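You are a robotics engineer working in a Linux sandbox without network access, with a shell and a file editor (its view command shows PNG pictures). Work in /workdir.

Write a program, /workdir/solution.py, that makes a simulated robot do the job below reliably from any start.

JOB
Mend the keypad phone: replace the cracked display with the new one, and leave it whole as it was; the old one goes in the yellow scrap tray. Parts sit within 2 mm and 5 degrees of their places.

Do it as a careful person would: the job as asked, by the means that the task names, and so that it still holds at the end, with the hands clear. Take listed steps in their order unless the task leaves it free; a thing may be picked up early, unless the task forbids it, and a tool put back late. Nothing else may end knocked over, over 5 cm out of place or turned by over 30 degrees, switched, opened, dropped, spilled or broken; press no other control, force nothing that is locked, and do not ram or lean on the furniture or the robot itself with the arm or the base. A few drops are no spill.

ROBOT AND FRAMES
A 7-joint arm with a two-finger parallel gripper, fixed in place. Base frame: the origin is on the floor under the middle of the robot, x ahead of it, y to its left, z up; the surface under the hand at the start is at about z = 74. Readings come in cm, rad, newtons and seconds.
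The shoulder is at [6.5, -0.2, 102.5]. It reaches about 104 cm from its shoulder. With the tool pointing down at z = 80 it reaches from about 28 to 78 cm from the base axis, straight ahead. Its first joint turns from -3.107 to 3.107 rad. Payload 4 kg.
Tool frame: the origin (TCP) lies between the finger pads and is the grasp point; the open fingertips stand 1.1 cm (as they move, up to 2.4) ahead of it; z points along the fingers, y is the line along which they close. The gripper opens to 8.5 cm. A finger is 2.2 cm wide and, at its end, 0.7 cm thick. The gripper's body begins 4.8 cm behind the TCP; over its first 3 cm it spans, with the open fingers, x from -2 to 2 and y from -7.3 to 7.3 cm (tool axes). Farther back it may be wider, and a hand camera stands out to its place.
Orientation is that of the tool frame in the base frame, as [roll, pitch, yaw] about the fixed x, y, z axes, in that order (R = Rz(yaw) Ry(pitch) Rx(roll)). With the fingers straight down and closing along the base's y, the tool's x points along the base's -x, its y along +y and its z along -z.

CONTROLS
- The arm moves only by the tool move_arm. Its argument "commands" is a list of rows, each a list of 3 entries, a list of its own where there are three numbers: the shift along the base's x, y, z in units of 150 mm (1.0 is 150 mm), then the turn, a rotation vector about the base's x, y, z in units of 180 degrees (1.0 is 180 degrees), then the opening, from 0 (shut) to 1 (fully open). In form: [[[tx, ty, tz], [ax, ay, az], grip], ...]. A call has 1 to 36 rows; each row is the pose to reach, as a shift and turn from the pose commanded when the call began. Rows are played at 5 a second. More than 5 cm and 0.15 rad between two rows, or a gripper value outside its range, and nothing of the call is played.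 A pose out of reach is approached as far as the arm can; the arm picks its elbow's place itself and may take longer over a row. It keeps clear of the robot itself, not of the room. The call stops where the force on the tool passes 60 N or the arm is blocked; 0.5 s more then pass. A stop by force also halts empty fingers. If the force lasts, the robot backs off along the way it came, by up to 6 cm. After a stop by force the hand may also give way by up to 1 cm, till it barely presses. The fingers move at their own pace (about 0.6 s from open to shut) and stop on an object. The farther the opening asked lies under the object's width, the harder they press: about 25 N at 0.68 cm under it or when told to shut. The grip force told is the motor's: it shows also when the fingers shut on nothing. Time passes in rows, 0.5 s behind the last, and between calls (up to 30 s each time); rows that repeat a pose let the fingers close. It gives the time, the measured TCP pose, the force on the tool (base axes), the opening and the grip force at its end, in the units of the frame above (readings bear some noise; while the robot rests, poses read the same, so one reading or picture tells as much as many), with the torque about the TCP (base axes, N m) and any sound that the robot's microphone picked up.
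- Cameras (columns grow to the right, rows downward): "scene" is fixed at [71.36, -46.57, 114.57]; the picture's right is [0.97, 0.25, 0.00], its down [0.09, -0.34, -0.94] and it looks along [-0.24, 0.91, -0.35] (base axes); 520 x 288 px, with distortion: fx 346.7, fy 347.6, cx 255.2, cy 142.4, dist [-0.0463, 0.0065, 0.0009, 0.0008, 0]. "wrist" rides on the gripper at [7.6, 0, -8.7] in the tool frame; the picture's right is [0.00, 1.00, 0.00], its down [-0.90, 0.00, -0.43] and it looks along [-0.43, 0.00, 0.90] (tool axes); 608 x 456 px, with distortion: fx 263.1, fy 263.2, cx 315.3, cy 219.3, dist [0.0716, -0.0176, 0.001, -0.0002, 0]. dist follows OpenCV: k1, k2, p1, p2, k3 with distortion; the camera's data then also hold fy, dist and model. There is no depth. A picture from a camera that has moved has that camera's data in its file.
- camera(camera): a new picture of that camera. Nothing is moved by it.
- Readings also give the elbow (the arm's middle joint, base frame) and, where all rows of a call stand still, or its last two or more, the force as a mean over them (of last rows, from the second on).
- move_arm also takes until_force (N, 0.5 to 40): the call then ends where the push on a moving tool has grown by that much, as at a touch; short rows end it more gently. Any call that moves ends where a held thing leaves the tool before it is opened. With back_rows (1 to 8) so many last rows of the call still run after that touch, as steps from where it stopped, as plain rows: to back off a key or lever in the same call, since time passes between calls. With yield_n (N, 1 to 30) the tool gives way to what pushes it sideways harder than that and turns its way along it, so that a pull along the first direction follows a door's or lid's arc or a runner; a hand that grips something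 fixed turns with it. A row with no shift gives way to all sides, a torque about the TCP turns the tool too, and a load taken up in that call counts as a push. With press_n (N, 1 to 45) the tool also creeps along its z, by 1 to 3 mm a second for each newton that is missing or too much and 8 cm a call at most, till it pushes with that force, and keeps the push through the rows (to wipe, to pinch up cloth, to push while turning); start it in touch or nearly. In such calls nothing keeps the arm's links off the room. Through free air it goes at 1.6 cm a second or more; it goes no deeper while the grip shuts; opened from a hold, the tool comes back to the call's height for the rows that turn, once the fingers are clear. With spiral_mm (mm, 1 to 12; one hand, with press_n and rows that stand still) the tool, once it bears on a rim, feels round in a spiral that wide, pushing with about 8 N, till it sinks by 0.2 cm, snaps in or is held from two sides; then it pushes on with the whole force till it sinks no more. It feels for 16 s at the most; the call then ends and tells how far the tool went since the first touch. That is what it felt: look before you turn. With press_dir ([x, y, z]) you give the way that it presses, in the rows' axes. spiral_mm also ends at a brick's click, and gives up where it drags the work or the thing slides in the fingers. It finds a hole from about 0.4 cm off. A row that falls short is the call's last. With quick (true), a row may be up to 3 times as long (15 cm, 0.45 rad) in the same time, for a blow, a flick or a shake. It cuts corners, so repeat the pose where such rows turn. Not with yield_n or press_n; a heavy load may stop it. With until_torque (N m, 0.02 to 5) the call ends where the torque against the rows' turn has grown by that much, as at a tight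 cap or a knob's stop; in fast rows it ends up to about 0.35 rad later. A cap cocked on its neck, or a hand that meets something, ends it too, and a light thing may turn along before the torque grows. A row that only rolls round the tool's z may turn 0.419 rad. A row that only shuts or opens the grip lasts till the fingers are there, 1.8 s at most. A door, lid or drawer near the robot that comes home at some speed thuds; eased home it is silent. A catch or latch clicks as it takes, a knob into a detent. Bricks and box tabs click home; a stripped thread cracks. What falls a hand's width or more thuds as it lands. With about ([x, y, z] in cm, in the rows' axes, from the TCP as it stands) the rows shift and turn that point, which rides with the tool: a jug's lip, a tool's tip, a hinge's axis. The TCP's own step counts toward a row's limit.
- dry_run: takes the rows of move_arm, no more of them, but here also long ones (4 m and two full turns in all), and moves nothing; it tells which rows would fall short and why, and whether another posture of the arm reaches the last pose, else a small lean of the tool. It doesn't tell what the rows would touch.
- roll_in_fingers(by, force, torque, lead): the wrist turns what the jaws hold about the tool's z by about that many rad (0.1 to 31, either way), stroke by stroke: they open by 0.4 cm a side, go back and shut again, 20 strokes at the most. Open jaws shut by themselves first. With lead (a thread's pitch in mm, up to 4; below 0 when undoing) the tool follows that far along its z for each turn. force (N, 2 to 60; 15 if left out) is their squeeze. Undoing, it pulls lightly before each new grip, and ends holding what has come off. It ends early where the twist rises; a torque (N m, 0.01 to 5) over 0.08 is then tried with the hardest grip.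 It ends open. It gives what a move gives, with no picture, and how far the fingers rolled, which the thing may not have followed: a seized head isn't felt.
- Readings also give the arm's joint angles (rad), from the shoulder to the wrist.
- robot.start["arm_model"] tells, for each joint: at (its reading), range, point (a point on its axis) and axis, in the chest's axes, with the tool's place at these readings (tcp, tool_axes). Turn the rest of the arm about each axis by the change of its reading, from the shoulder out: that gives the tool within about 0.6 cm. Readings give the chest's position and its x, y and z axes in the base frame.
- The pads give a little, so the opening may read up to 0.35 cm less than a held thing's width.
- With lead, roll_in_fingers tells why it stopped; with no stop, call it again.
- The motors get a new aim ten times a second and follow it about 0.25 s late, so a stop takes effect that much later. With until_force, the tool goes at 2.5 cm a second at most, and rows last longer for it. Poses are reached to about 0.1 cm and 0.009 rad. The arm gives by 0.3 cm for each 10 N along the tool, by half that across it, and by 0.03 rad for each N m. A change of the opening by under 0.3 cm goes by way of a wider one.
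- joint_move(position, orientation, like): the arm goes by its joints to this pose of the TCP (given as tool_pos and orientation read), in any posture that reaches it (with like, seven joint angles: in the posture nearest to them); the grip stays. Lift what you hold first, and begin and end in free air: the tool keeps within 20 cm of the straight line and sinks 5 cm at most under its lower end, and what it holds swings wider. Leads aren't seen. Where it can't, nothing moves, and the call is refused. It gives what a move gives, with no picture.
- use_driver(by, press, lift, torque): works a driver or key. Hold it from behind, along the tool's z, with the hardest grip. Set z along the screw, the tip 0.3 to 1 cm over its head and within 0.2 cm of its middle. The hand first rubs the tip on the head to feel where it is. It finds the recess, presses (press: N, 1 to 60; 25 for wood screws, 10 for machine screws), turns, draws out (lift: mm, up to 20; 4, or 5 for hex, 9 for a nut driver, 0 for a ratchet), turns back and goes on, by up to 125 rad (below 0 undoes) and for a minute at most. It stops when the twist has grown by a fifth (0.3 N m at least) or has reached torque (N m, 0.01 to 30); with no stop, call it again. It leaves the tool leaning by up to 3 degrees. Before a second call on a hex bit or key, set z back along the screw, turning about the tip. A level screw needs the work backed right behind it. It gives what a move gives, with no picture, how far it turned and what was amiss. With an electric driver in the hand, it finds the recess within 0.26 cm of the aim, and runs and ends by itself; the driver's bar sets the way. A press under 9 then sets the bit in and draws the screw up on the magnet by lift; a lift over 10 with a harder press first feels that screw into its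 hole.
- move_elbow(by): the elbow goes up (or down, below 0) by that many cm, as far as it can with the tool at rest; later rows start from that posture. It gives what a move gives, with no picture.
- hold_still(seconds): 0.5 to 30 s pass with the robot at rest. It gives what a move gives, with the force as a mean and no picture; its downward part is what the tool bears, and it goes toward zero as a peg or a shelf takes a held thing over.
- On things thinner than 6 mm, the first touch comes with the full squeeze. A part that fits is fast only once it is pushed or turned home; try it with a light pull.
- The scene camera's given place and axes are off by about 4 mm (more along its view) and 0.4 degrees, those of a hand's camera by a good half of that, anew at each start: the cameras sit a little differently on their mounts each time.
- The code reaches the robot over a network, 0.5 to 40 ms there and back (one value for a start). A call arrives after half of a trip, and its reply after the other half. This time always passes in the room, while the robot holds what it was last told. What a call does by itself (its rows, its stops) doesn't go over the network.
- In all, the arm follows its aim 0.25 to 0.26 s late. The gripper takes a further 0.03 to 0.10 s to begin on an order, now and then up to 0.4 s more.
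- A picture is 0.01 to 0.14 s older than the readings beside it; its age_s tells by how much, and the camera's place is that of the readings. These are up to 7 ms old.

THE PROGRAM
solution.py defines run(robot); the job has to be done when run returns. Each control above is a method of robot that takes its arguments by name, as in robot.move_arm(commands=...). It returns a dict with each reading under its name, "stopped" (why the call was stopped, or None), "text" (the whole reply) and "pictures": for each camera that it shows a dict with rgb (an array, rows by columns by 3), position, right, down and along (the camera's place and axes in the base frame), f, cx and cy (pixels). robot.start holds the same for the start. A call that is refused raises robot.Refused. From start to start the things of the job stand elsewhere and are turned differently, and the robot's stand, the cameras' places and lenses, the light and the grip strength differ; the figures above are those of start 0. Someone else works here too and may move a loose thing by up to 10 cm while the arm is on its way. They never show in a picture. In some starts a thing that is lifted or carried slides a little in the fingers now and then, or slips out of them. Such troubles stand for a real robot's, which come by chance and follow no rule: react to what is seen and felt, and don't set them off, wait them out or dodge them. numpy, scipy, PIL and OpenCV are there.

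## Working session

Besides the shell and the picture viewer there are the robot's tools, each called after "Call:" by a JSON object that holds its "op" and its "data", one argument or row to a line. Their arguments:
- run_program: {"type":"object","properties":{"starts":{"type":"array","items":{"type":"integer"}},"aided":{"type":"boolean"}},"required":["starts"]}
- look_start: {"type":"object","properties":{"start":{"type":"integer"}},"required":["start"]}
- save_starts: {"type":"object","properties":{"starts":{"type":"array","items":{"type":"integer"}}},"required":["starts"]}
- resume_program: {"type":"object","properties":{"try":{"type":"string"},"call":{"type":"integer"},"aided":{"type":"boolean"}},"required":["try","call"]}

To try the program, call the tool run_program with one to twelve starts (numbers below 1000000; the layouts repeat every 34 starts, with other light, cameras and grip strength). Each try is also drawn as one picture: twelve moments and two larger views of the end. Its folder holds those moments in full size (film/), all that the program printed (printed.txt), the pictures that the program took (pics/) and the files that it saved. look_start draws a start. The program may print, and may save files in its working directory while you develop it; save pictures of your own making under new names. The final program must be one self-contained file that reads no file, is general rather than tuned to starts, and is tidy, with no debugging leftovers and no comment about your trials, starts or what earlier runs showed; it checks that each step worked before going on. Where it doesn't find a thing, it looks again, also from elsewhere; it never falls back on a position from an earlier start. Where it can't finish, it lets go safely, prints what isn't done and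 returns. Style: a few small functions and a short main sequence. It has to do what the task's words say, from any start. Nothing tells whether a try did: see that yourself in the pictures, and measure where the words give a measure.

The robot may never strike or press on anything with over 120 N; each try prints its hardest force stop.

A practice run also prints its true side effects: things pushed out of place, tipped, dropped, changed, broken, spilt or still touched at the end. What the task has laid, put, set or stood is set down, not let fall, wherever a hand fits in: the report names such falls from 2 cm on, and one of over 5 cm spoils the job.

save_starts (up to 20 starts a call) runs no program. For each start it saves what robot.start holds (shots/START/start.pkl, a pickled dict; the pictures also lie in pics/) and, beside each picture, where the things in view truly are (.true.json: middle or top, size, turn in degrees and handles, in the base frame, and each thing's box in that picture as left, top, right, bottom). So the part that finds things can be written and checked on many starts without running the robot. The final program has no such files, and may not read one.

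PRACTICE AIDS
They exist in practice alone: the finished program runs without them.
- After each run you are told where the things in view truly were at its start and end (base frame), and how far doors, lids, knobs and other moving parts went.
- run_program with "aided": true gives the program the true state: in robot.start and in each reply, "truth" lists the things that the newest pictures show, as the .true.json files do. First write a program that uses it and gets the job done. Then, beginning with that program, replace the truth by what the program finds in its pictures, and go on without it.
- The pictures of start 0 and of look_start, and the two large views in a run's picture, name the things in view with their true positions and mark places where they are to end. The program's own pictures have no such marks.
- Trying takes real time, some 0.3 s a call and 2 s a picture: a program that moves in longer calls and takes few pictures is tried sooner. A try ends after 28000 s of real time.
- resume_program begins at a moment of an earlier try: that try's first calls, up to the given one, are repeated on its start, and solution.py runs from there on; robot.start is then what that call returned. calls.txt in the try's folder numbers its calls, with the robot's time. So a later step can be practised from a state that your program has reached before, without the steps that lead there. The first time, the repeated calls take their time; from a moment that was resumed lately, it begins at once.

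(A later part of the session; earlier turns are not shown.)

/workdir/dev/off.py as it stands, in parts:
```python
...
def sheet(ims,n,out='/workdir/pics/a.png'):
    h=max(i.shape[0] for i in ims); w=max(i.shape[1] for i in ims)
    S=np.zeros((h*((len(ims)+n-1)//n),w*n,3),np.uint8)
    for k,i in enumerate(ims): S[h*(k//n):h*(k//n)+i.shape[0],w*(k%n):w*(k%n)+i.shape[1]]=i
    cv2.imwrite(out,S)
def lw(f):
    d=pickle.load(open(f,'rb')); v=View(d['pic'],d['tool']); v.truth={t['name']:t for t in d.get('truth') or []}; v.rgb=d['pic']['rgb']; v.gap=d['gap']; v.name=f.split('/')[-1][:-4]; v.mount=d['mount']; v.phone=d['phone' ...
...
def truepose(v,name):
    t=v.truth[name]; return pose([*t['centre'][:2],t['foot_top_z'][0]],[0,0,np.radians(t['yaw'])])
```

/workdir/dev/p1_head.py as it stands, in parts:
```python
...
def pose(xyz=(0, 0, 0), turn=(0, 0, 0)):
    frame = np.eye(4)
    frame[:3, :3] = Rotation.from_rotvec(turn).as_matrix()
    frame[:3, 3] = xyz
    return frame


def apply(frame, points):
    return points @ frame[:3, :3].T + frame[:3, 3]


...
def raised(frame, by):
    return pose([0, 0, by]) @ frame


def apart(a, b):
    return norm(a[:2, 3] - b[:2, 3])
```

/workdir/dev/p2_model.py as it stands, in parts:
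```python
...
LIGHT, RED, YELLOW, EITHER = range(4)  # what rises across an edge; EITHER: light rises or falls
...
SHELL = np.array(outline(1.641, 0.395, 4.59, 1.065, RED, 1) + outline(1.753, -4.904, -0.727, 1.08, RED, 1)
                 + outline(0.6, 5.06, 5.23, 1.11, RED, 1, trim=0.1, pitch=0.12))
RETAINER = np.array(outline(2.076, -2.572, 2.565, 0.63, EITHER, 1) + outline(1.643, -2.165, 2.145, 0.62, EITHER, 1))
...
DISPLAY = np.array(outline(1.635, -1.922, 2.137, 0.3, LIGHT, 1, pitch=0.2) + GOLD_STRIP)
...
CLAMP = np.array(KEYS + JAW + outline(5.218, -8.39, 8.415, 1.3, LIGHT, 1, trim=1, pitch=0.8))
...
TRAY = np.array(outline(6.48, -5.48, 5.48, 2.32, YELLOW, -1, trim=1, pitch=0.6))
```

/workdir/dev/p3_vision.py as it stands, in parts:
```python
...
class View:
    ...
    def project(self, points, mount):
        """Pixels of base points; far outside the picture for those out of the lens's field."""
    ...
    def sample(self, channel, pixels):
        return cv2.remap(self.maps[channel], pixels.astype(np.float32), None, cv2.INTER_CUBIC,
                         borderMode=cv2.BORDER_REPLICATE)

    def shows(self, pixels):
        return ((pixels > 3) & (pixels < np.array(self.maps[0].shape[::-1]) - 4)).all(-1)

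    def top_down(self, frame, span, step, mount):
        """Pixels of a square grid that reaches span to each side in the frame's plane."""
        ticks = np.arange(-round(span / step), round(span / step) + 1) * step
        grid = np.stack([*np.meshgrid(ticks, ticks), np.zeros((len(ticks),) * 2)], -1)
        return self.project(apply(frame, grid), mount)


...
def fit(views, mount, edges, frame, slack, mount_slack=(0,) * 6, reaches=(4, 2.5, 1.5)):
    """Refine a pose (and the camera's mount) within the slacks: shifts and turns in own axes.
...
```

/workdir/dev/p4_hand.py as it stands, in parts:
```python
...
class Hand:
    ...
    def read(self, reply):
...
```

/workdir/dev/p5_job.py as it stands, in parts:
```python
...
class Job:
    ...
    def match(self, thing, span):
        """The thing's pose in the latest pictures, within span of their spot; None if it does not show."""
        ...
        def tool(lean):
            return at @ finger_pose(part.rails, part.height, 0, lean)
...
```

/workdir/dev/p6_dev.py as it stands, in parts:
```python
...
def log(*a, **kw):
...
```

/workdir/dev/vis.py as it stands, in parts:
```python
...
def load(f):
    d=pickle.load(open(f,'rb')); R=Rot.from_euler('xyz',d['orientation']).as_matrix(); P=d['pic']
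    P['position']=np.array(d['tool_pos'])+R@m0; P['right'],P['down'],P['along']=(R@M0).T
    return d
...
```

```bash
cd /workdir; python dev/ev.py 012 013; cat dev/m17.py; ls pics | head -50
```

```text
== 012_start14 2 [ 0.1  -1.27 12.36] snap
#360 match phone 10.20 0.83 rel [0.02 0.01 0.  ] [ 0.  0. -0.] ERR [ 0.02  0.1  -0.02] yaw 0.0 tilt 0
#360 match front shell 0 0.96 rel [-0.01 -0.01  3.29] [-0.   0.5 -0. ] ERR [ 0.01 -0.05 -0.03] yaw 0.0 tilt 0
#360 OFF front shell [-0.01 -0.01 -0.01] [ 0.    0.   -0.03]
== 012_start18 [-0.48 -1.76 13.02] snap
#409 match phone 10.20 0.84 rel [0.   0.01 0.  ] [ 0.   0.  -0.1] ERR [-0.    0.14 -0.02] yaw -0.2 tilt 0
#409 match front shell 0 0.98 rel [-0.01  0.    3.31] [-0.1  0.6  0.1] ERR [-0.01 -0.   -0.01] yaw -0.2 tilt 0
#409 OFF front shell [-0.01  0.    0.01] [0.   0.   0.05]
== 013_start0 
   ppss {'score': '0.51', 'calibration': 0.9, 'rise': '0.01', 'relook': 0.76, 'held': 0.8, 'home': 0.54}
== 013_start1 
   ppss {'score': '0.54', 'calibration': 0.88, 'rise': '-0.04', 'relook': 0.81, 'held': 0.9, 'home': 0.56}
== 013_start2 
     #132 ['stopped in row 11: the held thing left the tool; the commanded pose is now the measured one']
  #132 MISHAP the hand was stopped in row 11: the held thing left the tool; the commanded pose is now the measured one
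  #167 MISHAP the fingers missed the cracked display
  #210 MISHAP the fingers missed the cracked display
   ppss {'score': '0.49', 'calibration': 0.87, 'rise': '-0.01', 'relook': 0.51, 'held': 0.87, 'home': 0.56}
== 013_start3 
     #147 MOVED yellow scrap tray [71.4, 21.9, 75.2] [71.6, 21.6, 75.2] -45.0 -45.0 0
   ppss {'score': '0.46', 'calibration': 0.89, 'rise': '-0.03', 'relook': 0.87, 'held': 0.77, 'home': 0.49}
== 013_start4 
   ppss {'score': '0.52', 'calibration': 0.89, 'rise': '-0.02', 'relook': 0.91, 'held': 0.8, 'home': 0.54}
== 013_start5 
     #145 ['stopped in row 3: the held thing left the tool; the commanded pose is now the measured one']
  #145 MISHAP nothing took the hand's push
   ppss {'score': '0.45', 'calibration': 0.88, 'rise': '-0.03', 'relook': 0.85, 'held': 0.87, 'home': 0.55}
== 013_start6 
   ppss {'score': '0.46', 'calibration': 0.86, 'rise': '-0.01', 'relook': 0.83, 'held': 0.89, 'home': 0.47}
== 013_start7 
  #145 lowered 0.26 [-1.46 -0.49  4.44] pop [-0.03  0.02 -0.26]
  #261 OFF retainer [0.03 0.22 0.08] [0.   0.   0.25]
  #303 OFF retainer [0.02 0.23 0.11] [0.   0.   0.19]
  #328 lowered 0.25 [-0.59 -0.32  8.5 ] pop [ 0.07  0.04 -0.25]
  #341 OFF retainer [-0.01  0.23  0.11] [0.   0.   0.15]
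  #377 OFF retainer [-0.01 -0.05 -0.11] [0.   0.   0.01]
   ppspspspss {'score': '0.52', 'calibration': 0.88, 'rise': '-0.03', 'relook': 0.68, 'held': 0.89, 'home': 0.64}
# false positives: search each part in logged pairs, ignoring hits near the true ones
from off import *
import glob,re,time
N={'shell':(SHELL,['red front shell']),'retainer':(RETAINER,['display retainer']),'display':(DISPLAY,['cracked display','new display'])}
for d in ('013_start0','013_start3','013_start7'):
    d='../runs/'+d
    L=open(d+'/log.txt').read().split('\n'); fs=sorted(glob.glob(d+'/v*.pkl')); ids=[int(f[-7:-4]) for f in fs]
    ks=sorted({ids.index(int(m[1])) for l in L for m in [re.match(r'#(\d+) match',l)] if m and int(m[1]) in ids})
    for k in ks[1:9]:
        vs=[lw(f) for f in fs[k-1:k+1]]; v=vs[-1]; spot=(vs[0].tool[:3,3]+v.tool[:3,3])/2; out=[]
        for n,(E,names) in N.items():
            t0=time.time()
            hits=[h for z in (.2,1.3,2.6,3.9) for flip in ((0,) if n=='retainer' else (0,np.pi)) for h in search(vs[0],v.mount,E,pose([*spot[:2],74+z],[0,0,-np.pi/4+flip]),10,.15)]
            hits.sort(key=lambda h:-h[0]); bt=(0,-1); bf=(0,None)
            for r,(sc,g) in enumerate(hits[:10]):
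                P,_,q=fit(vs,v.mount,E,g,[1,1,1,.2,.2,.2])
                dist=min([apart(P,truepose(v,x)) for x in names if x in v.truth]+[99])
                if dist<.25 and q>bt[0]+.02: bt=(round(q,2),r)
                if dist>1.5 and q>bf[0] and -.4<P[2,3]-74<5.5: bf=(round(q,2),dv(v.phone,P)[:3].round(1).tolist())
            out.append(f'{n} T{float(bt[0])}@{bt[1]} F{float(bf[0])} {bf[1] if bf[0]>.55 else ""}')
        print(d[-6:],v.name,dv(v.phone,v.tool)[:2].round(),' | '.join(out),round(time.time()-t0,1))
a.png
b.png
m_scene0.png
m_scene1.png
m_wrist0.png
m_wrist1.png
```

```bash
cd /workdir; awk '$1>=198 && $1<=212' runs/013_start2/moves.txt | cut -c1-170; echo; awk '$1>=228 && $1<=240' runs/013_start2/moves.txt | cut -c1-170; echo; awk '$1>=132 && $1<=152' runs/013_start3/moves.txt | cut -c1-170; echo;  awk '$1>=136 && $1<=150' runs/013_start5/moves.txt | cut -c1-170; echo; awk '$1>=130 && $1<=150' runs/013_start7/moves.txt | cut -c1-170
```

```text
199 215.3 [26.34  0.6   5.84] [ 0.  -0.2  0.8] F [-0.8 -0.5 -0. ] gap 4.65 [59.3  34.79 81.98] 
200 216.8 [26.22  0.53  1.65] [-0.1  0.2  0.8] F [-0.5 -0.2 -0.2] gap 4.65 [59.18 34.82 77.79] 
201 218.3 [26.3   0.55  0.86] [ 0.2 -0.3  0.3] F [-0.2 -0.5 -0.1] gap 4.65 [59.23 34.78 77.  ] 
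202 219.6 [26.29  0.55  0.86] [-0.   0.2  0.8] F [-0.2 -0.3  0. ] gap 4.65 [59.24 34.77 77.  ] 
203 220.5 [26.29  0.55  0.87] [-0.   0.2  0.8] F [-0.1  0.2 -0.4] gap 4.65 [59.24 34.78 77.01] 
205 222.1 [26.28  0.57  0.15] [-0.1  0.2  0.8] F [ 0.   0.7 -0.2] gap 4.65 [59.25 34.8  76.29] 
206 223.4 [26.32  0.59  0.26] [ 0.2 -0.3  0.3] F [-0.1  0.3 -0.3] gap 4.65 [59.27 34.79 76.4 ] 
207 224.7 [26.32  0.59  0.26] [ 0.2 -0.3  0.3] F [-0.2  0.2 -0.2] gap 4.65 [59.27 34.79 76.4 ] 
208 226.0 [26.2   0.53  0.25] [-0.1  0.2  0.8] F [-0.1 -0.  -0.5] gap 4.65 [59.17 34.83 76.39] 
209 227.3 [26.3   0.56  0.25] [-0.1  0.2  0.8] F [0.1 0.2 0.1] gap 4.65 [59.26 34.78 76.39] 
210 229.4 [26.17  0.71  0.33] [-0.1  0.   0.8] F [-1.2 -0.1  3.7] gap 0.0 [59.27 34.98 76.7 ] 
211 236.0 [26.17  0.7   0.36] [-0.   0.   0.8] F [-0.6 -0.   0.9] gap 1.02 [59.26 34.97 76.75] 
212 237.1 [26.28  0.65  2.04] [-0.   0.   0.8] F [-0.2 -0.4 -0.3] gap 1.02 [59.3  34.86 78.43] 

229 250.6 [29.17  0.69  6.88] [-0.   0.1  0.2] F [-0.2 -0.1  0.2] gap 8.52 [61.37 32.84 81.96] 
230 251.8 [26.36  0.64  5.86] [-0.   0.1  0.6] F [-0.9 -0.9 -0.2] gap 4.65 [59.35 34.79 82.  ] 
231 253.3 [26.23  0.7   1.7 ] [-0.   0.1  1.1] F [-0.7 -0.   0.4] gap 4.65 [59.3  34.93 77.84] 
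232 254.9 [26.25  0.65  0.76] [-0.   0.1  1.1] F [-0.5 -0.1 -0.5] gap 4.65 [59.28 34.88 76.9 ] 
233 255.8 [26.26  0.66  0.77] [-0.   0.1  1.1] F [0.7 0.2 0.5] gap 4.65 [59.29 34.88 76.91] 
235 257.1 [26.36  0.69  0.25] [ 0.2 -0.4  0.6] F [ 0.2 -0.8  0.6] gap 4.65 [59.37 34.84 76.39] 
236 258.4 [26.26  0.64  0.14] [-0.   0.1  1.1] F [0.4 0.2 0.5] gap 4.65 [59.28 34.87 76.28] 
237 260.3 [26.22  0.62  0.02] [-0.   0.1  1.1] F [-0.1 -0.3  0. ] gap 3.58 [59.24 34.88 76.31] 
238 262.2 [26.19  0.63  1.26] [0.1 0.1 1.1] F [-0.2  0.2 -0.4] gap 3.58 [59.22 34.9  77.55] 
239 263.4 [26.22  0.63  4.95] [0.1 0.1 1.1] F [-0.1 -0.4 -0.2] gap 3.58 [59.24 34.88 81.24] 
240 264.9 [38.92  0.07  4.88] [-0.2  0.3  0.2] F [-0.5 -1.1 -1.4] gap 3.58 [67.82 25.49 81.17] 

132 155.2 [0.   2.49 4.92] [-0.1  0.2  0.2] F [-0.5  0.9 -0.3] gap 3.62 [45.6  51.25 81.19] 
133 158.7 [39.21 -0.11  4.95] [-0.2 -0.   0.4] F [-0.3  0.9  0.6] gap 3.62 [71.44 21.66 81.22] 
134 159.6 [38.96  0.13  3.13] [-0.2 -0.   0.4] F [ 0.4  0.6 -0.3] gap 3.62 [71.44 22.01 79.4 ] 
135 160.6 [38.95  0.16  3.16] [-0.1 -0.   0.4] F [-0.   0.1  0.3] gap 3.62 [71.45 22.03 79.43] 
137 162.6 [38.93  0.11  0.78] [-0.1  0.7 -0.1] F [-0.2  0.  -0. ] gap 3.62 [71.42 21.99 77.05] 
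138 163.9 [39.03  0.05  0.8 ] [-0.1  0.7  0.4] F [ 0.3  0.2 -0. ] gap 3.62 [71.45 21.88 77.07] 
139 165.1 [39.    0.04  0.66] [-0.1  0.7  0.4] F [-0.3 -0.3 -0.2] gap 3.62 [71.42 21.89 76.93] 
140 166.2 [39.01  0.05  0.68] [-0.1  0.7  0.4] F [-0.2 -0.3  0. ] gap 3.62 [71.43 21.89 76.95] 
141 167.3 [39.02  0.05  0.57] [-0.1  0.7  0.4] F [-0.7 -0.4  0.1] gap 3.62 [71.44 21.89 76.84] 
142 168.4 [38.94  0.1   0.47] [-0.1  0.7  0.4] F [-0.3 -0.4 -0.3] gap 3.62 [71.42 21.98 76.74] 
143 169.6 [38.99  0.06  0.44] [-0.1  0.6  0.4] F [-0.7  0.2  1.4] gap 3.62 [71.42 21.92 76.71] 
144 170.7 [39.    0.08  0.43] [-0.1  0.5  0.4] F [-1.2 -1.3  3.6] gap 3.62 [71.44 21.92 76.7 ] 
145 172.0 [39.    0.08  0.43] [-0.1  0.5  0.4] F [-1.2 -1.2  3.8] gap 3.62 [71.44 21.92 76.7 ] 
146 173.4 [39.    0.08  0.44] [-0.1  0.6  0.4] F [-1.1 -0.6  2.7] gap 3.62 [71.44 21.92 76.71] 
147 174.7 [38.97  0.03  0.43] [-0.   0.5  0.4] F [0.5 0.9 2.2] gap 3.62 [71.38 21.91 76.7 ] 
148 176.2 [39.01  0.01  0.49] [-0.1  0.5  0.4] F [-0.5 -0.3  0.7] gap 4.68 [71.4  21.87 76.61] 
149 177.4 [39.04  0.04  2.57] [-0.   0.5  0.4] F [-0.9 -0.7  0.4] gap 4.68 [71.44 21.87 78.69] 
150 178.5 [38.95  0.03  5.67] [-0.1  0.6  0.4] F [-0.9  0.5 -0.6] gap 4.68 [71.37 21.92 81.79] 
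151 179.4 [36.32 -0.08  8.18] [ 0.1 -0.3 -0.1] F [ 0.4 -0.4  0.5] gap 8.53 [69.41 23.73 83.24] 
152 180.4 [36.31 -0.09  8.15] [-0.  -0.2 -0.1] F [-0.3 -0.3  0.1] gap 8.53 [69.4  23.73 83.21] 

136 156.6 [0.03 2.45 3.93] [ 0.   0.4 -0.1] F [0.5 0.2 0.1] gap 4.6 [38.53 44.12 80.06] 
137 157.9 [-0.07  2.38  3.93] [ 0.   0.4 -0.1] F [0.2 0.1 0.3] gap 4.6 [38.41 44.14 80.06] 
138 159.8 [-0.04  2.39  3.8 ] [ 0.   0.3 -0.1] F [ 0.6 -0.  -0.1] gap 3.62 [38.43 44.13 80.07] 
139 161.7 [-0.07  2.42  4.88] [ 0.1  0.3 -0.1] F [ 0.6 -0.3 -0.6] gap 3.62 [38.43 44.17 81.15] 
140 165.0 [38.95 -0.1   4.91] [ 0.1  0.4 -0.1] F [-0.7 -0.5 -0.1] gap 3.62 [64.23 14.78 81.18] 
141 166.1 [39.    0.14  3.42] [-0.   0.3  0.5] F [ 0.3 -0.4  0.4] gap 3.62 [64.44 14.92 79.69] 
142 167.0 [39.02  0.13  3.43] [-0.   0.3  0.5] F [ 0.2  0.2 -0.2] gap 3.62 [64.44 14.9  79.7 ] 
144 169.0 [39.03 -0.06  0.88] [-0.5  0.4 -0.2] F [ 0.2  0.2 -0.3] gap 3.62 [64.33 14.77 77.15] 
145 170.6 [39.1  -0.02  0.76] [-0.5  0.4 -0.2] F [ 0.1 -0.6  1.7] gap 0.02 [64.41 14.75 77.11] ['stopped in row 3: the held thing left the tool; the commanded pose is now
146 172.1 [39.12 -0.02  0.77] [-0.4  0.3 -0.2] F [ 0.4 -0.3  1. ] gap 0.97 [64.42 14.74 77.14] 
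147 173.2 [39.08  0.02  2.77] [-0.4  0.4 -0.2] F [ 0.6 -0.9  0.2] gap 0.97 [64.42 14.79 79.14] 
148 174.1 [39.07 -0.    5.52] [-0.4  0.4 -0.2] F [ 0.5 -0.5  0.2] gap 0.97 [64.4  14.78 81.89] 
149 175.1 [36.07  0.04  8.76] [ 0.  -0.3  0.1] F [ 0.8 -0.9 -0.1] gap 8.52 [62.28 16.94 83.82] 
150 176.0 [36.1   0.08  8.76] [ 0.  -0.2  0.1] F [-0.   0.   0.1] gap 8.52 [62.33 16.94 83.82] 

130 151.3 [0.06 2.45 3.8 ] [ 0.3 -0.3 -0.2] F [-0.1 -0.1 -0.2] gap 4.67 [38.52 44.1  79.92] 
131 152.6 [-0.    2.45  3.82] [-0.   0.1  0.2] F [ 0.3  0.4 -0.1] gap 4.67 [38.49 44.14 79.94] 
132 154.5 [-0.    2.45  3.67] [-0.   0.1  0.2] F [-0.7 -0.3  0.3] gap 3.6 [38.49 44.14 79.94] 
133 156.4 [-0.02  2.43  4.93] [-0.   0.1  0.2] F [-0.5 -1.2  0.2] gap 3.6 [38.46 44.14 81.2 ] 
134 159.7 [38.96  0.02  4.65] [-0.   0.3  0.2] F [-0.3  0.4 -0.2] gap 3.6 [64.27 14.81 80.92] 
135 160.7 [39.08  0.23  3.31] [ 0.3 -0.2  0.1] F [ 0.4 -0.6  1.2] gap 3.6 [64.48 14.88 79.58] 
136 161.6 [39.05  0.25  3.28] [ 0.2 -0.2  0.2] F [-0.6 -0.4 -0.1] gap 3.6 [64.47 14.92 79.55] 
138 163.6 [39.09  0.09  0.74] [-0.1  0.2  0.2] F [-0.5 -0.5  0.2] gap 3.6 [64.41 14.78 77.01] 
139 164.9 [39.05  0.04  0.72] [-0.4  0.5  0.2] F [-0.1 -0.6  0.1] gap 3.6 [64.36 14.77 76.99] 
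140 166.0 [39.01  0.01  0.65] [-0.4  0.5  0.2] F [0.1 0.4 0.3] gap 3.6 [64.31 14.77 76.92] 
141 167.1 [39.02  0.01  0.65] [-0.4  0.5  0.2] F [-0.3  0.5  0. ] gap 3.6 [64.32 14.77 76.92] 
142 168.2 [39.01  0.03  0.53] [-0.4  0.5  0.2] F [-0.   0.3  0.1] gap 3.6 [64.33 14.79 76.8 ] 
143 169.3 [39.03  0.03  0.44] [-0.4  0.5  0.2] F [-0.3 -0.   0.3] gap 3.6 [64.34 14.77 76.71] 
144 170.5 [39.03  0.04  0.43] [-0.3  0.4  0.2] F [-0.5 -0.4  2. ] gap 3.6 [64.34 14.78 76.7 ] 
145 171.6 [39.03  0.04  0.43] [-0.3  0.4  0.2] F [-0.7 -1.4  4.4] gap 3.6 [64.34 14.78 76.7 ] 
146 172.9 [39.03  0.04  0.43] [-0.3  0.4  0.2] F [-0.5 -0.9  4.1] gap 3.6 [64.34 14.78 76.7 ] 
147 174.2 [39.03  0.04  0.43] [-0.3  0.4  0.2] F [-0.4 -0.4  3. ] gap 3.6 [64.34 14.78 76.7 ] 
148 175.5 [39.03  0.04  0.43] [-0.3  0.4  0.2] F [-0.4 -0.5  2.9] gap 3.6 [64.34 14.78 76.7 ] 
149 176.9 [39.03  0.02  0.44] [-0.4  0.5  0.2] F [0.1 0.  0.9] gap 3.6 [64.33 14.77 76.71] 
150 178.4 [39.03  0.02  0.58] [-0.4  0.5  0.2] F [-0.2  0.1  0.2] gap 4.6 [64.33 14.77 76.71] 
```

```bash
cd /workdir; python - <<'E'
import json
for s in (0,):
    d=json.load(open(f'shots/{s}/pics/000_scene.true.json')) if __import__('os').path.exists(f'shots/{s}/pics/000_scene.true.json') else None
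    print(d)
E
ls shots/0 shots/0/*; grep -n "" runs/013_start7/log.txt | sed -n 30,100p | cut -c1-180
```

```text
{'time_s': 0.0, 'things': [{'name': 'new display', 'centre': [33.3, 52.7, 75.5], 'size': [3.6, 4.6, 0.3], 'yaw': -62.0, 'tilt': 0, 'foot_top_z': [75.3, 75.6], 'box': [210, 141, 225, 146]}, {'name': 'phone keypad', 'centre': [41.9, 40.4, 78.1], 'size': [3.7, 4.3, 0.9], 'yaw': -45.0, 'tilt': 0, 'foot_top_z': [77.6, 78.5], 'box': [222, 148, 239, 154]}, {'name': 'red front shell', 'centre': [43.8, 42.4, 77.9], 'size': [5.0, 11.4, 1.1], 'yaw': -45.0, 'tilt': 0, 'foot_top_z': [77.3, 78.4], 'box': [219, 143, 259, 159]}, {'name': 'cracked display', 'centre': [45.5, 44.1, 78.0], 'size': [3.6, 4.6, 0.3], 'yaw': -45.0, 'tilt': 0, 'foot_top_z': [77.8, 78.2], 'box': [239, 145, 254, 150]}, {'name': 'scrap', 'top': [71.4, 14.8, 74.4], 'size': [12.4, 10.4], 'yaw': -45.0}, {'name': 'yellow test plug', 'centre': [13.9, 51.5, 74.6], 'size': [1.2, 1.2, 5.4], 'yaw': 45.0, 'tilt': 90, 'foot_top_z': [74.0, 75.2], 'box': [160, 139, 166, 144]}, {'name': 'blue test plug', 'centre': [16.1, 54.4, 74.6], 'size': [1.2, 1.2, 5.4], 'yaw': 45.0, 'tilt': 90, 'foot_top_z': [74.0, 75.2], 'box': [169, 136, 175, 142]}, {'name': 'purple test plug', 'centre': [19.0, 56.4, 74.5], 'size': [1.1, 1.1, 5.2], 'yaw': 45.0, 'tilt': 90, 'foot_top_z': [74.0, 75.1]}, {'name': 'display rest', 'centre': [33.3, 52.7, 74.6], 'size': [9.0, 10.0, 1.3], 'yaw': -62.0, 'tilt': 0, 'foot_top_z': [74.0, 75.3], 'box': [202, 141, 234, 154]}, {'name': 'clamped keypad phone', 'centre': [43.8, 42.4, 76.0], 'size': [10.4, 17.0, 4.0], 'yaw': -45.0, 'tilt': 0, 'foot_top_z': [74.0, 78.0], 'box': [207, 148, 272, 174]}, {'name': 'test speaker', 'centre': [20.5, 69.3, 78.5], 'size': [8.0, 9.0, 9.0], 'yaw': -45.0, 'tilt': 0, 'foot_top_z':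 [74.0, 83.0], 'box': [185, 103, 216, 134]}]}
shots/0/start.pkl

shots/0:
pics
start.pkl

shots/0/pics:
000_scene.json
000_scene.png
000_scene.true.json
000_wrist.json
000_wrist.png
000_wrist.true.json
30:#164 match phone 10.20 0.78 rel [0.01 0.   0.  ] [ 0.   0.  -0.1] ERR [ 0.04  0.05 -0.03] yaw -0.2 tilt 0
31:#170 match new display 10.20 0.23 rel [-14.98   0.6    2.03] [ 1.  -6.9 11.9] ERR [1.63 3.71 0.69] yaw -0.4 tilt 0
32:#170 match new display 10.20 0.67 rel [-16.33  -3.7    0.38] [-5.8  1.3 11.4] ERR [ 0.15 -0.54 -0.96] yaw -0.9 tilt 0
33:#170 match new display 10.20 0.82 rel [-16.52  -3.13   1.27] [-0.2  0.7 12. ] ERR [-0.02  0.03 -0.06] yaw -0.2 tilt 0
34:#170 match new display 10.20 0.62 rel [-16.29  -2.12   2.65] [  -1.6    4.4 -168.5] ERR [0.24 1.04 1.31] yaw 179.2 tilt 0
35:#170 match new display 10.20 0.51 rel [-16.61  -1.06   3.7 ] [-1.8 -0.1 12.3] ERR [-0.05  2.1   2.37] yaw 0.1 tilt 0
36:#176 match new display 10.20 1.00 rel [-16.5   -3.13   1.3 ] [-0.3 -0.6 12.3] ERR [ 0.    0.03 -0.04] yaw 0.1 tilt 0
37:#176 OFF new display [-16.5   -5.53  -2.52] [ 0.    0.   12.31]
38:#176 pick new display lean 0.00
39:#182 relook 1.00 rel [-16.5   -3.12   1.3 ] [ 0.   0.  12.1] ERR [-0.    0.04 -0.04] yaw -0.1 tilt 0
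40:#187 gripped 3.62 [-0.04  0.    0.2 ] [ 0.01 -0.01 -0.03]
41:#192 held new display 1.00 [0.01 0.05 0.06] [ 0.5 -0.4 -0.5] rel [0.08 2.34 4.97] [ 0.5 -0.4 -0.4] ERR [-0.02 -0.02  0.03] yaw -0.6 tilt 0
42:#192 home 0.78 rel [-0.02 -0.02  0.  ] [0.  0.  0.1] ERR [ 0.01  0.03 -0.03] yaw -0.2 tilt 0
43:#199 lowered 0.09 [ 0.17 -0.81  3.9 ] None [ 0.07 -0.03 -0.09]
44:#210 match phone 10.20 0.77 rel [-0.    0.01  0.  ] [0. 0. 0.] ERR [ 0.04  0.06 -0.03] yaw -0.2 tilt 0
45:#210 match new display 0 1.00 rel [-0.04  2.42  3.84] [-0.3 -0.4  0.2] ERR [0.07 0.01 0.  ] yaw -0.0 tilt 0
46:#210 OFF new display [-0.04  0.02  0.02] [0.   0.   0.18]
47:#210 match phone 0 0.77 rel [0. 0. 0.] [ 0.  0. -0.] ERR [ 0.04  0.06 -0.03] yaw -0.2 tilt 0
48:#219 match retainer 10.20 1.00 rel [19.02 -1.93 -0.04] [ 0.2 -0.4  0.3] ERR [ 0.03 -0.03 -0.07] yaw 0.1 tilt 0
49:#219 OFF retainer [19.02 -4.33 -3.63] [0.  0.  0.3]
50:#219 pick retainer lean 0.00
51:#228 relook 0.96 rel [19.02 -1.91  0.  ] [0.  0.  0.2] ERR [ 0.03 -0.01 -0.03] yaw 0.0 tilt 0
52:#232 gripped 4.17 [-0.04  0.2  -0.14] [-0.03  0.01 -0.04]
53:#237 held retainer 0.89 [-0.03 -0.09 -0.1 ] [-1.4  0.5 -0.5] rel [0.   2.27 4.85] [-1.4  0.5 -0.2] ERR [-0.03 -0.15 -0.19] yaw -0.4 tilt 0
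54:#237 home 0.76 rel [-0.01 -0.04  0.  ] [0.  0.  0.1] ERR [ 0.02  0.02 -0.03] yaw -0.1 tilt 0
55:   #245 ['heard: snap']
56:#248 lowered -0.06 [ 0.92 -0.68  8.12] snap [0.11 0.01 0.07]
57:   #253 ['heard: pop']
58:#261 match phone 10.20 0.78 rel [0.   0.01 0.  ] [0.  0.  0.1] ERR [ 0.04  0.06 -0.03] yaw -0.2 tilt 0
59:#261 match retainer 0 0.95 rel [0.03 2.62 3.67] [-0.5 -0.5  0.2] ERR [ 0.   -0.08 -0.06] yaw 0.1 tilt 0
60:#261 OFF retainer [0.03 0.22 0.08] [0.   0.   0.25]
61:#261 pick retainer lean 0.00
62:#269 relook 0.68 rel [-0.01  2.55  3.59] [0.  0.  0.1] ERR [-0.04 -0.14 -0.14] yaw -0.1 tilt 0
63:#272 gripped 4.17 [-0.55 -0.23  0.35] [-0.   -0.05  0.07]
64:#276 held retainer 0.94 [-0.   -0.08  0.02] [-0.7  0.3 -0.4] rel [-0.    2.21  4.84] [-0.7  0.3 -0.1] ERR [ 0.04 -0.13 -0.09] yaw -0.3 tilt 0
65:#276 home 0.73 rel [-0.02 -0.04  0.  ] [0.  0.  0.1] ERR [ 0.01  0.02 -0.03] yaw -0.1 tilt 0
66:   #285 ['heard: snap']
67:#289 lowered -0.05 [-0.02 -1.77  9.57] snap [0.1  0.02 0.05]
68:   #295 ['heard: pop']
69:#303 match phone 10.20 0.76 rel [-0.01 -0.02  0.  ] [0. 0. 0.] ERR [ 0.03  0.05 -0.03] yaw -0.1 tilt 0
70:#303 match retainer 0 0.92 rel [0.02 2.63 3.7 ] [-0.2 -0.8  0.2] ERR [ 0.05 -0.01 -0.03] yaw 0.0 tilt 0
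71:#303 OFF retainer [0.02 0.23 0.11] [0.   0.   0.19]
72:#303 pick retainer lean 0.00
73:#309 relook 0.73 rel [0.   2.52 3.59] [ 0.   0.  -0.1] ERR [ 0.03 -0.12 -0.14] yaw -0.2 tilt 0
74:#312 gripped 4.17 [-0.15  0.03  0.42] [ 0.01 -0.04  0.  ]
75:#317 held retainer 0.91 [ 0.01 -0.08  0.02] [-1.   0.  -0.4] rel [0.06 2.24 4.92] [-1.   0.  -0.2] ERR [ 0.02 -0.19 -0.11] yaw -0.4 tilt 0
76:#317 home 0.67 rel [ 0.01 -0.02  0.  ] [ 0.  0. -0.] ERR [ 0.04  0.02 -0.03] yaw -0.2 tilt 0
77:#328 lowered 0.25 [-0.59 -0.32  8.5 ] pop [ 0.07  0.04 -0.25]
78:#341 match phone 10.20 0.76 rel [ 0.01 -0.02  0.  ] [ 0.   0.  -0.1] ERR [ 0.04  0.02 -0.03] yaw -0.2 tilt 0
79:#341 match retainer 0 0.91 rel [-0.01  2.63  3.7 ] [-0.2 -0.3  0.2] ERR [ 0.03 -0.03 -0.03] yaw -0.1 tilt 0
80:#341 OFF retainer [-0.01  0.23  0.11] [0.   0.   0.15]
81:#341 pick retainer lean 0.00
82:#348 relook 0.85 rel [-0.03  2.53  3.59] [ 0.   0.  -0.2] ERR [ 0.01 -0.13 -0.14] yaw -0.4 tilt 0
83:#351 gripped 4.15 [ 0.09 -0.39 -0.15] [0.01 0.01 0.01]
84:#355 held retainer 0.90 [0.02 0.01 0.08] [-0.3 -0.5  0. ] rel [-0.01  2.4   4.97] [-0.3 -0.5  0.2] ERR [-0.04 -0.05 -0.06] yaw -0.0 tilt 0
85:#355 home 0.70 rel [-0.03 -0.02  0.  ] [0. 0. 0.] ERR [ 0.01  0.01 -0.03] yaw -0.2 tilt 0
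86:   #364 ['heard: snap']
87:   #365 ['heard: pop']
88:#365 lowered 0.02 [-0.69  0.72  7.15] pop [-0.02 -0.01 -0.02]
89:   #368 ['heard: snap']
90:#377 match phone 10.20 0.73 rel [-0.03  0.01  0.  ] [0.  0.  0.1] ERR [ 0.01  0.03 -0.03] yaw -0.1 tilt 0
91:#377 match phone 10.20 0.73 rel [-0.03  0.01  0.  ] [0.  0.  0.1] ERR [ 0.01  0.03 -0.03] yaw -0.1 tilt 0
92:#377 match retainer 0 0.93 rel [-0.01  2.35  3.48] [-1.5 -0.6  0. ] ERR [-0.06 -0.08 -0.15] yaw -0.1 tilt 0
93:#377 OFF retainer [-0.01 -0.05 -0.11] [0.   0.   0.01]
94:#394 pressed 0.01 [-0.86 -1.71 12.37] snap
95:#402 match phone 10.20 0.77 rel [ 0.01 -0.    0.  ] [ 0.  0. -0.] ERR [ 0.02  0.03 -0.03] yaw -0.1 tilt 0
96:#408 match front shell 10.20 1.00 rel [11.   -2.02 -0.12] [-0.1 -0.3  0. ] ERR [-0.02 -0.03 -0.15] yaw -0.1 tilt 0
97:#408 OFF front shell [11.   -2.02 -3.42] [0.   0.   0.04]
98:#408 pick front shell lean 0.00
99:#415 relook 0.91 rel [11.02 -1.97  0.  ] [ 0.  0. -0.] ERR [ 0.    0.02 -0.03] yaw -0.1 tilt 0
100:#418 gripped 5.01 [-0.28  0.2  -0.09] [ 0.04  0.05 -0.03]
```

```bash
cd /workdir/dev; cat > m18.py <<'E'
from off import *
import glob,re
ims=[]
for d in sorted(glob.glob('../runs/013*'))+['../runs/012_start18']:
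    L=(open(d+'/log.txt').read() if '013' in d else open(d+'/printed.txt').read()).split('\n')
    for name in ('cracked display','new display'):
        ks=[int(m[1]) for l in L for m in [re.match(r'#(\d+) match '+name+r' \S+ (0\.[89]|1\.0)',l)] if m]
        for k in (ks[0],ks[-1]):
            try: v=lw(d+'/v%03d.pkl'%k)
            except: continue
            T=truepose(v,name); px=v.top_down(raised(T,.3),2.6,.04,v.mount).astype(np.float32)
            ims.append(cv2.remap(np.ascontiguousarray(v.rgb[...,::-1]),px,None,cv2.INTER_CUBIC)[::-1])
sheet(ims,8)
E
python m18.py
```

```text
(no output)
```

View /workdir/pics/a.png

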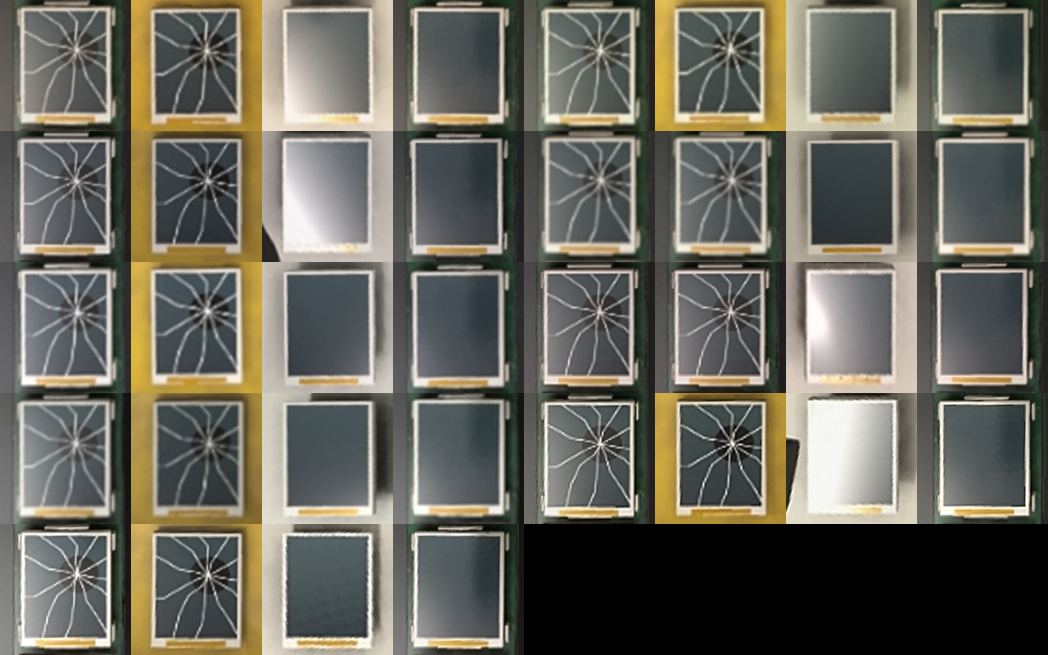

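```bash
cd /workdir/dev; cat > m19.py <<'E'
from off import *
import glob,re
def rough(v,mount,T):
    g=v.sample(LIGHT,v.top_down(raised(T,.3),1.2,.06,mount))
    return (cv2.GaussianBlur(g,None,1)-cv2.GaussianBlur(g,None,3))[3:-3,3:-3].std()
R={}
for d in sorted(glob.glob('../runs/013*'))+['../runs/012_start18']:
    for f in sorted(glob.glob(d+'/v*.pkl')):
        v=lw(f)
        for name in ('cracked display','new display'):
            if name in v.truth and v.truth[name]['tilt']<3:
                T=truepose(v,name); dist=norm((v.tool@v.mount)[:3,3]-T[:3,3])
                if not v.shows(v.project(apply(T,DISPLAY[:,:3]),v.mount)).all(): continue
                P,_,q=fit([v],v.mount,DISPLAY,T,[1,1,0,0,0,.1])
                if q>.6 and apart(P,T)<.3: R.setdefault((name,int(dist//6)*6),[]).append(rough(v,v.mount,P))
for k in sorted(R): print(k,len(R[k]),np.percentile(R[k],[0,5,50,95,100]).round(4).tolist())
E
python m19.py
cat > m20.py <<'E'
# in-place test: quality for true vs displaced assumptions
from off import *
import glob,re
E={'phone':(CLAMP,'clamped keypad phone'),'scrap tray':(TRAY,'yellow scrap tray'),'front shell':(SHELL,'red front shell'),'retainer':(RETAINER,'display retainer'),'cracked display':(DISPLAY,'cracked display'),'new display':(DISPLAY,'new display')}
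R={}; rng=np.random.default_rng(0)
for d in sorted(glob.glob('../runs/013*')):
    L=open(d+'/log.txt').read().split('\n'); cur=None
    for l in L:
        m=re.match(r'#\d+ pick (.*) lean',l)
        if m: cur=m[1]
        m=re.match(r'#(\d+) (relook|home)',l)
        if not m: continue
        v=lw(d+'/v%03d.pkl'%int(m[1]))
        n=cur if m[2]=='relook' else ('scrap tray' if cur=='cracked display' else 'phone')
        e,tn=E[n]
        if tn not in v.truth: continue
        T=v.phone if n=='phone' else truepose(v,tn)
        P,_,q=fit([v],v.mount,e,T,[1,1,0,0,0,.1]); R.setdefault((n,m[2],'true'),[]).append(q)
        for k in range(8):
            a=rng.uniform(0,6.3); r=rng.uniform(1,6); G=T@pose([r*np.cos(a),r*np.sin(a),0],[0,0,rng.normal(0,.05)])
            P,_,q=fit([v],v.mount,e,G,[1,1,0,0,0,.1]); R.setdefault((n,m[2],'false'),[]).append(q*(apart(P,G)<.3))
for k in sorted(R): print(k,len(R[k]),np.percentile(R[k],[0,5,50,95,100]).round(2).tolist())
E
python m20.py
```

```text
('cracked display', 12) 64 [0.0315, 0.0414, 0.0541, 0.0696, 0.0822]
('cracked display', 18) 24 [0.0179, 0.0233, 0.0599, 0.0669, 0.072]
('cracked display', 24) 5 [0.0404, 0.0408, 0.0437, 0.0509, 0.0519]
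('new display', 12) 99 [0.0007, 0.0008, 0.0019, 0.0067, 0.0111]
('new display', 18) 17 [0.0011, 0.0012, 0.0017, 0.0052, 0.0056]
('new display', 24) 39 [0.001, 0.0012, 0.0027, 0.0065, 0.0081]
('new display', 30) 10 [0.0009, 0.0009, 0.0014, 0.0038, 0.0046]
('cracked display', 'relook', 'false') 88 [0.0, 0.01, 0.08, 0.22, 0.26]
('cracked display', 'relook', 'true') 11 [0.87, 0.91, 0.97, 1.0, 1.0]
('front shell', 'relook', 'false') 128 [0.0, 0.0, 0.02, 0.12, 0.18]
('front shell', 'relook', 'true') 16 [0.53, 0.58, 0.81, 0.95, 0.98]
('new display', 'relook', 'false') 64 [0.0, 0.0, 0.07, 0.14, 0.18]
('new display', 'relook', 'true') 8 [0.58, 0.58, 1.0, 1.0, 1.0]
('phone', 'home', 'false') 216 [0.0, 0.04, 0.11, 0.25, 0.42]
('phone', 'home', 'true') 27 [0.4, 0.44, 0.66, 0.74, 0.75]
('retainer', 'relook', 'false') 152 [0.02, 0.05, 0.16, 0.38, 0.47]
('retainer', 'relook', 'true') 19 [0.8, 0.81, 0.89, 0.96, 0.97]
('scrap tray', 'home', 'false') 64 [0.0, 0.0, 0.01, 0.15, 0.23]
('scrap tray', 'home', 'true') 8 [0.41, 0.43, 0.6, 0.64, 0.65]
```

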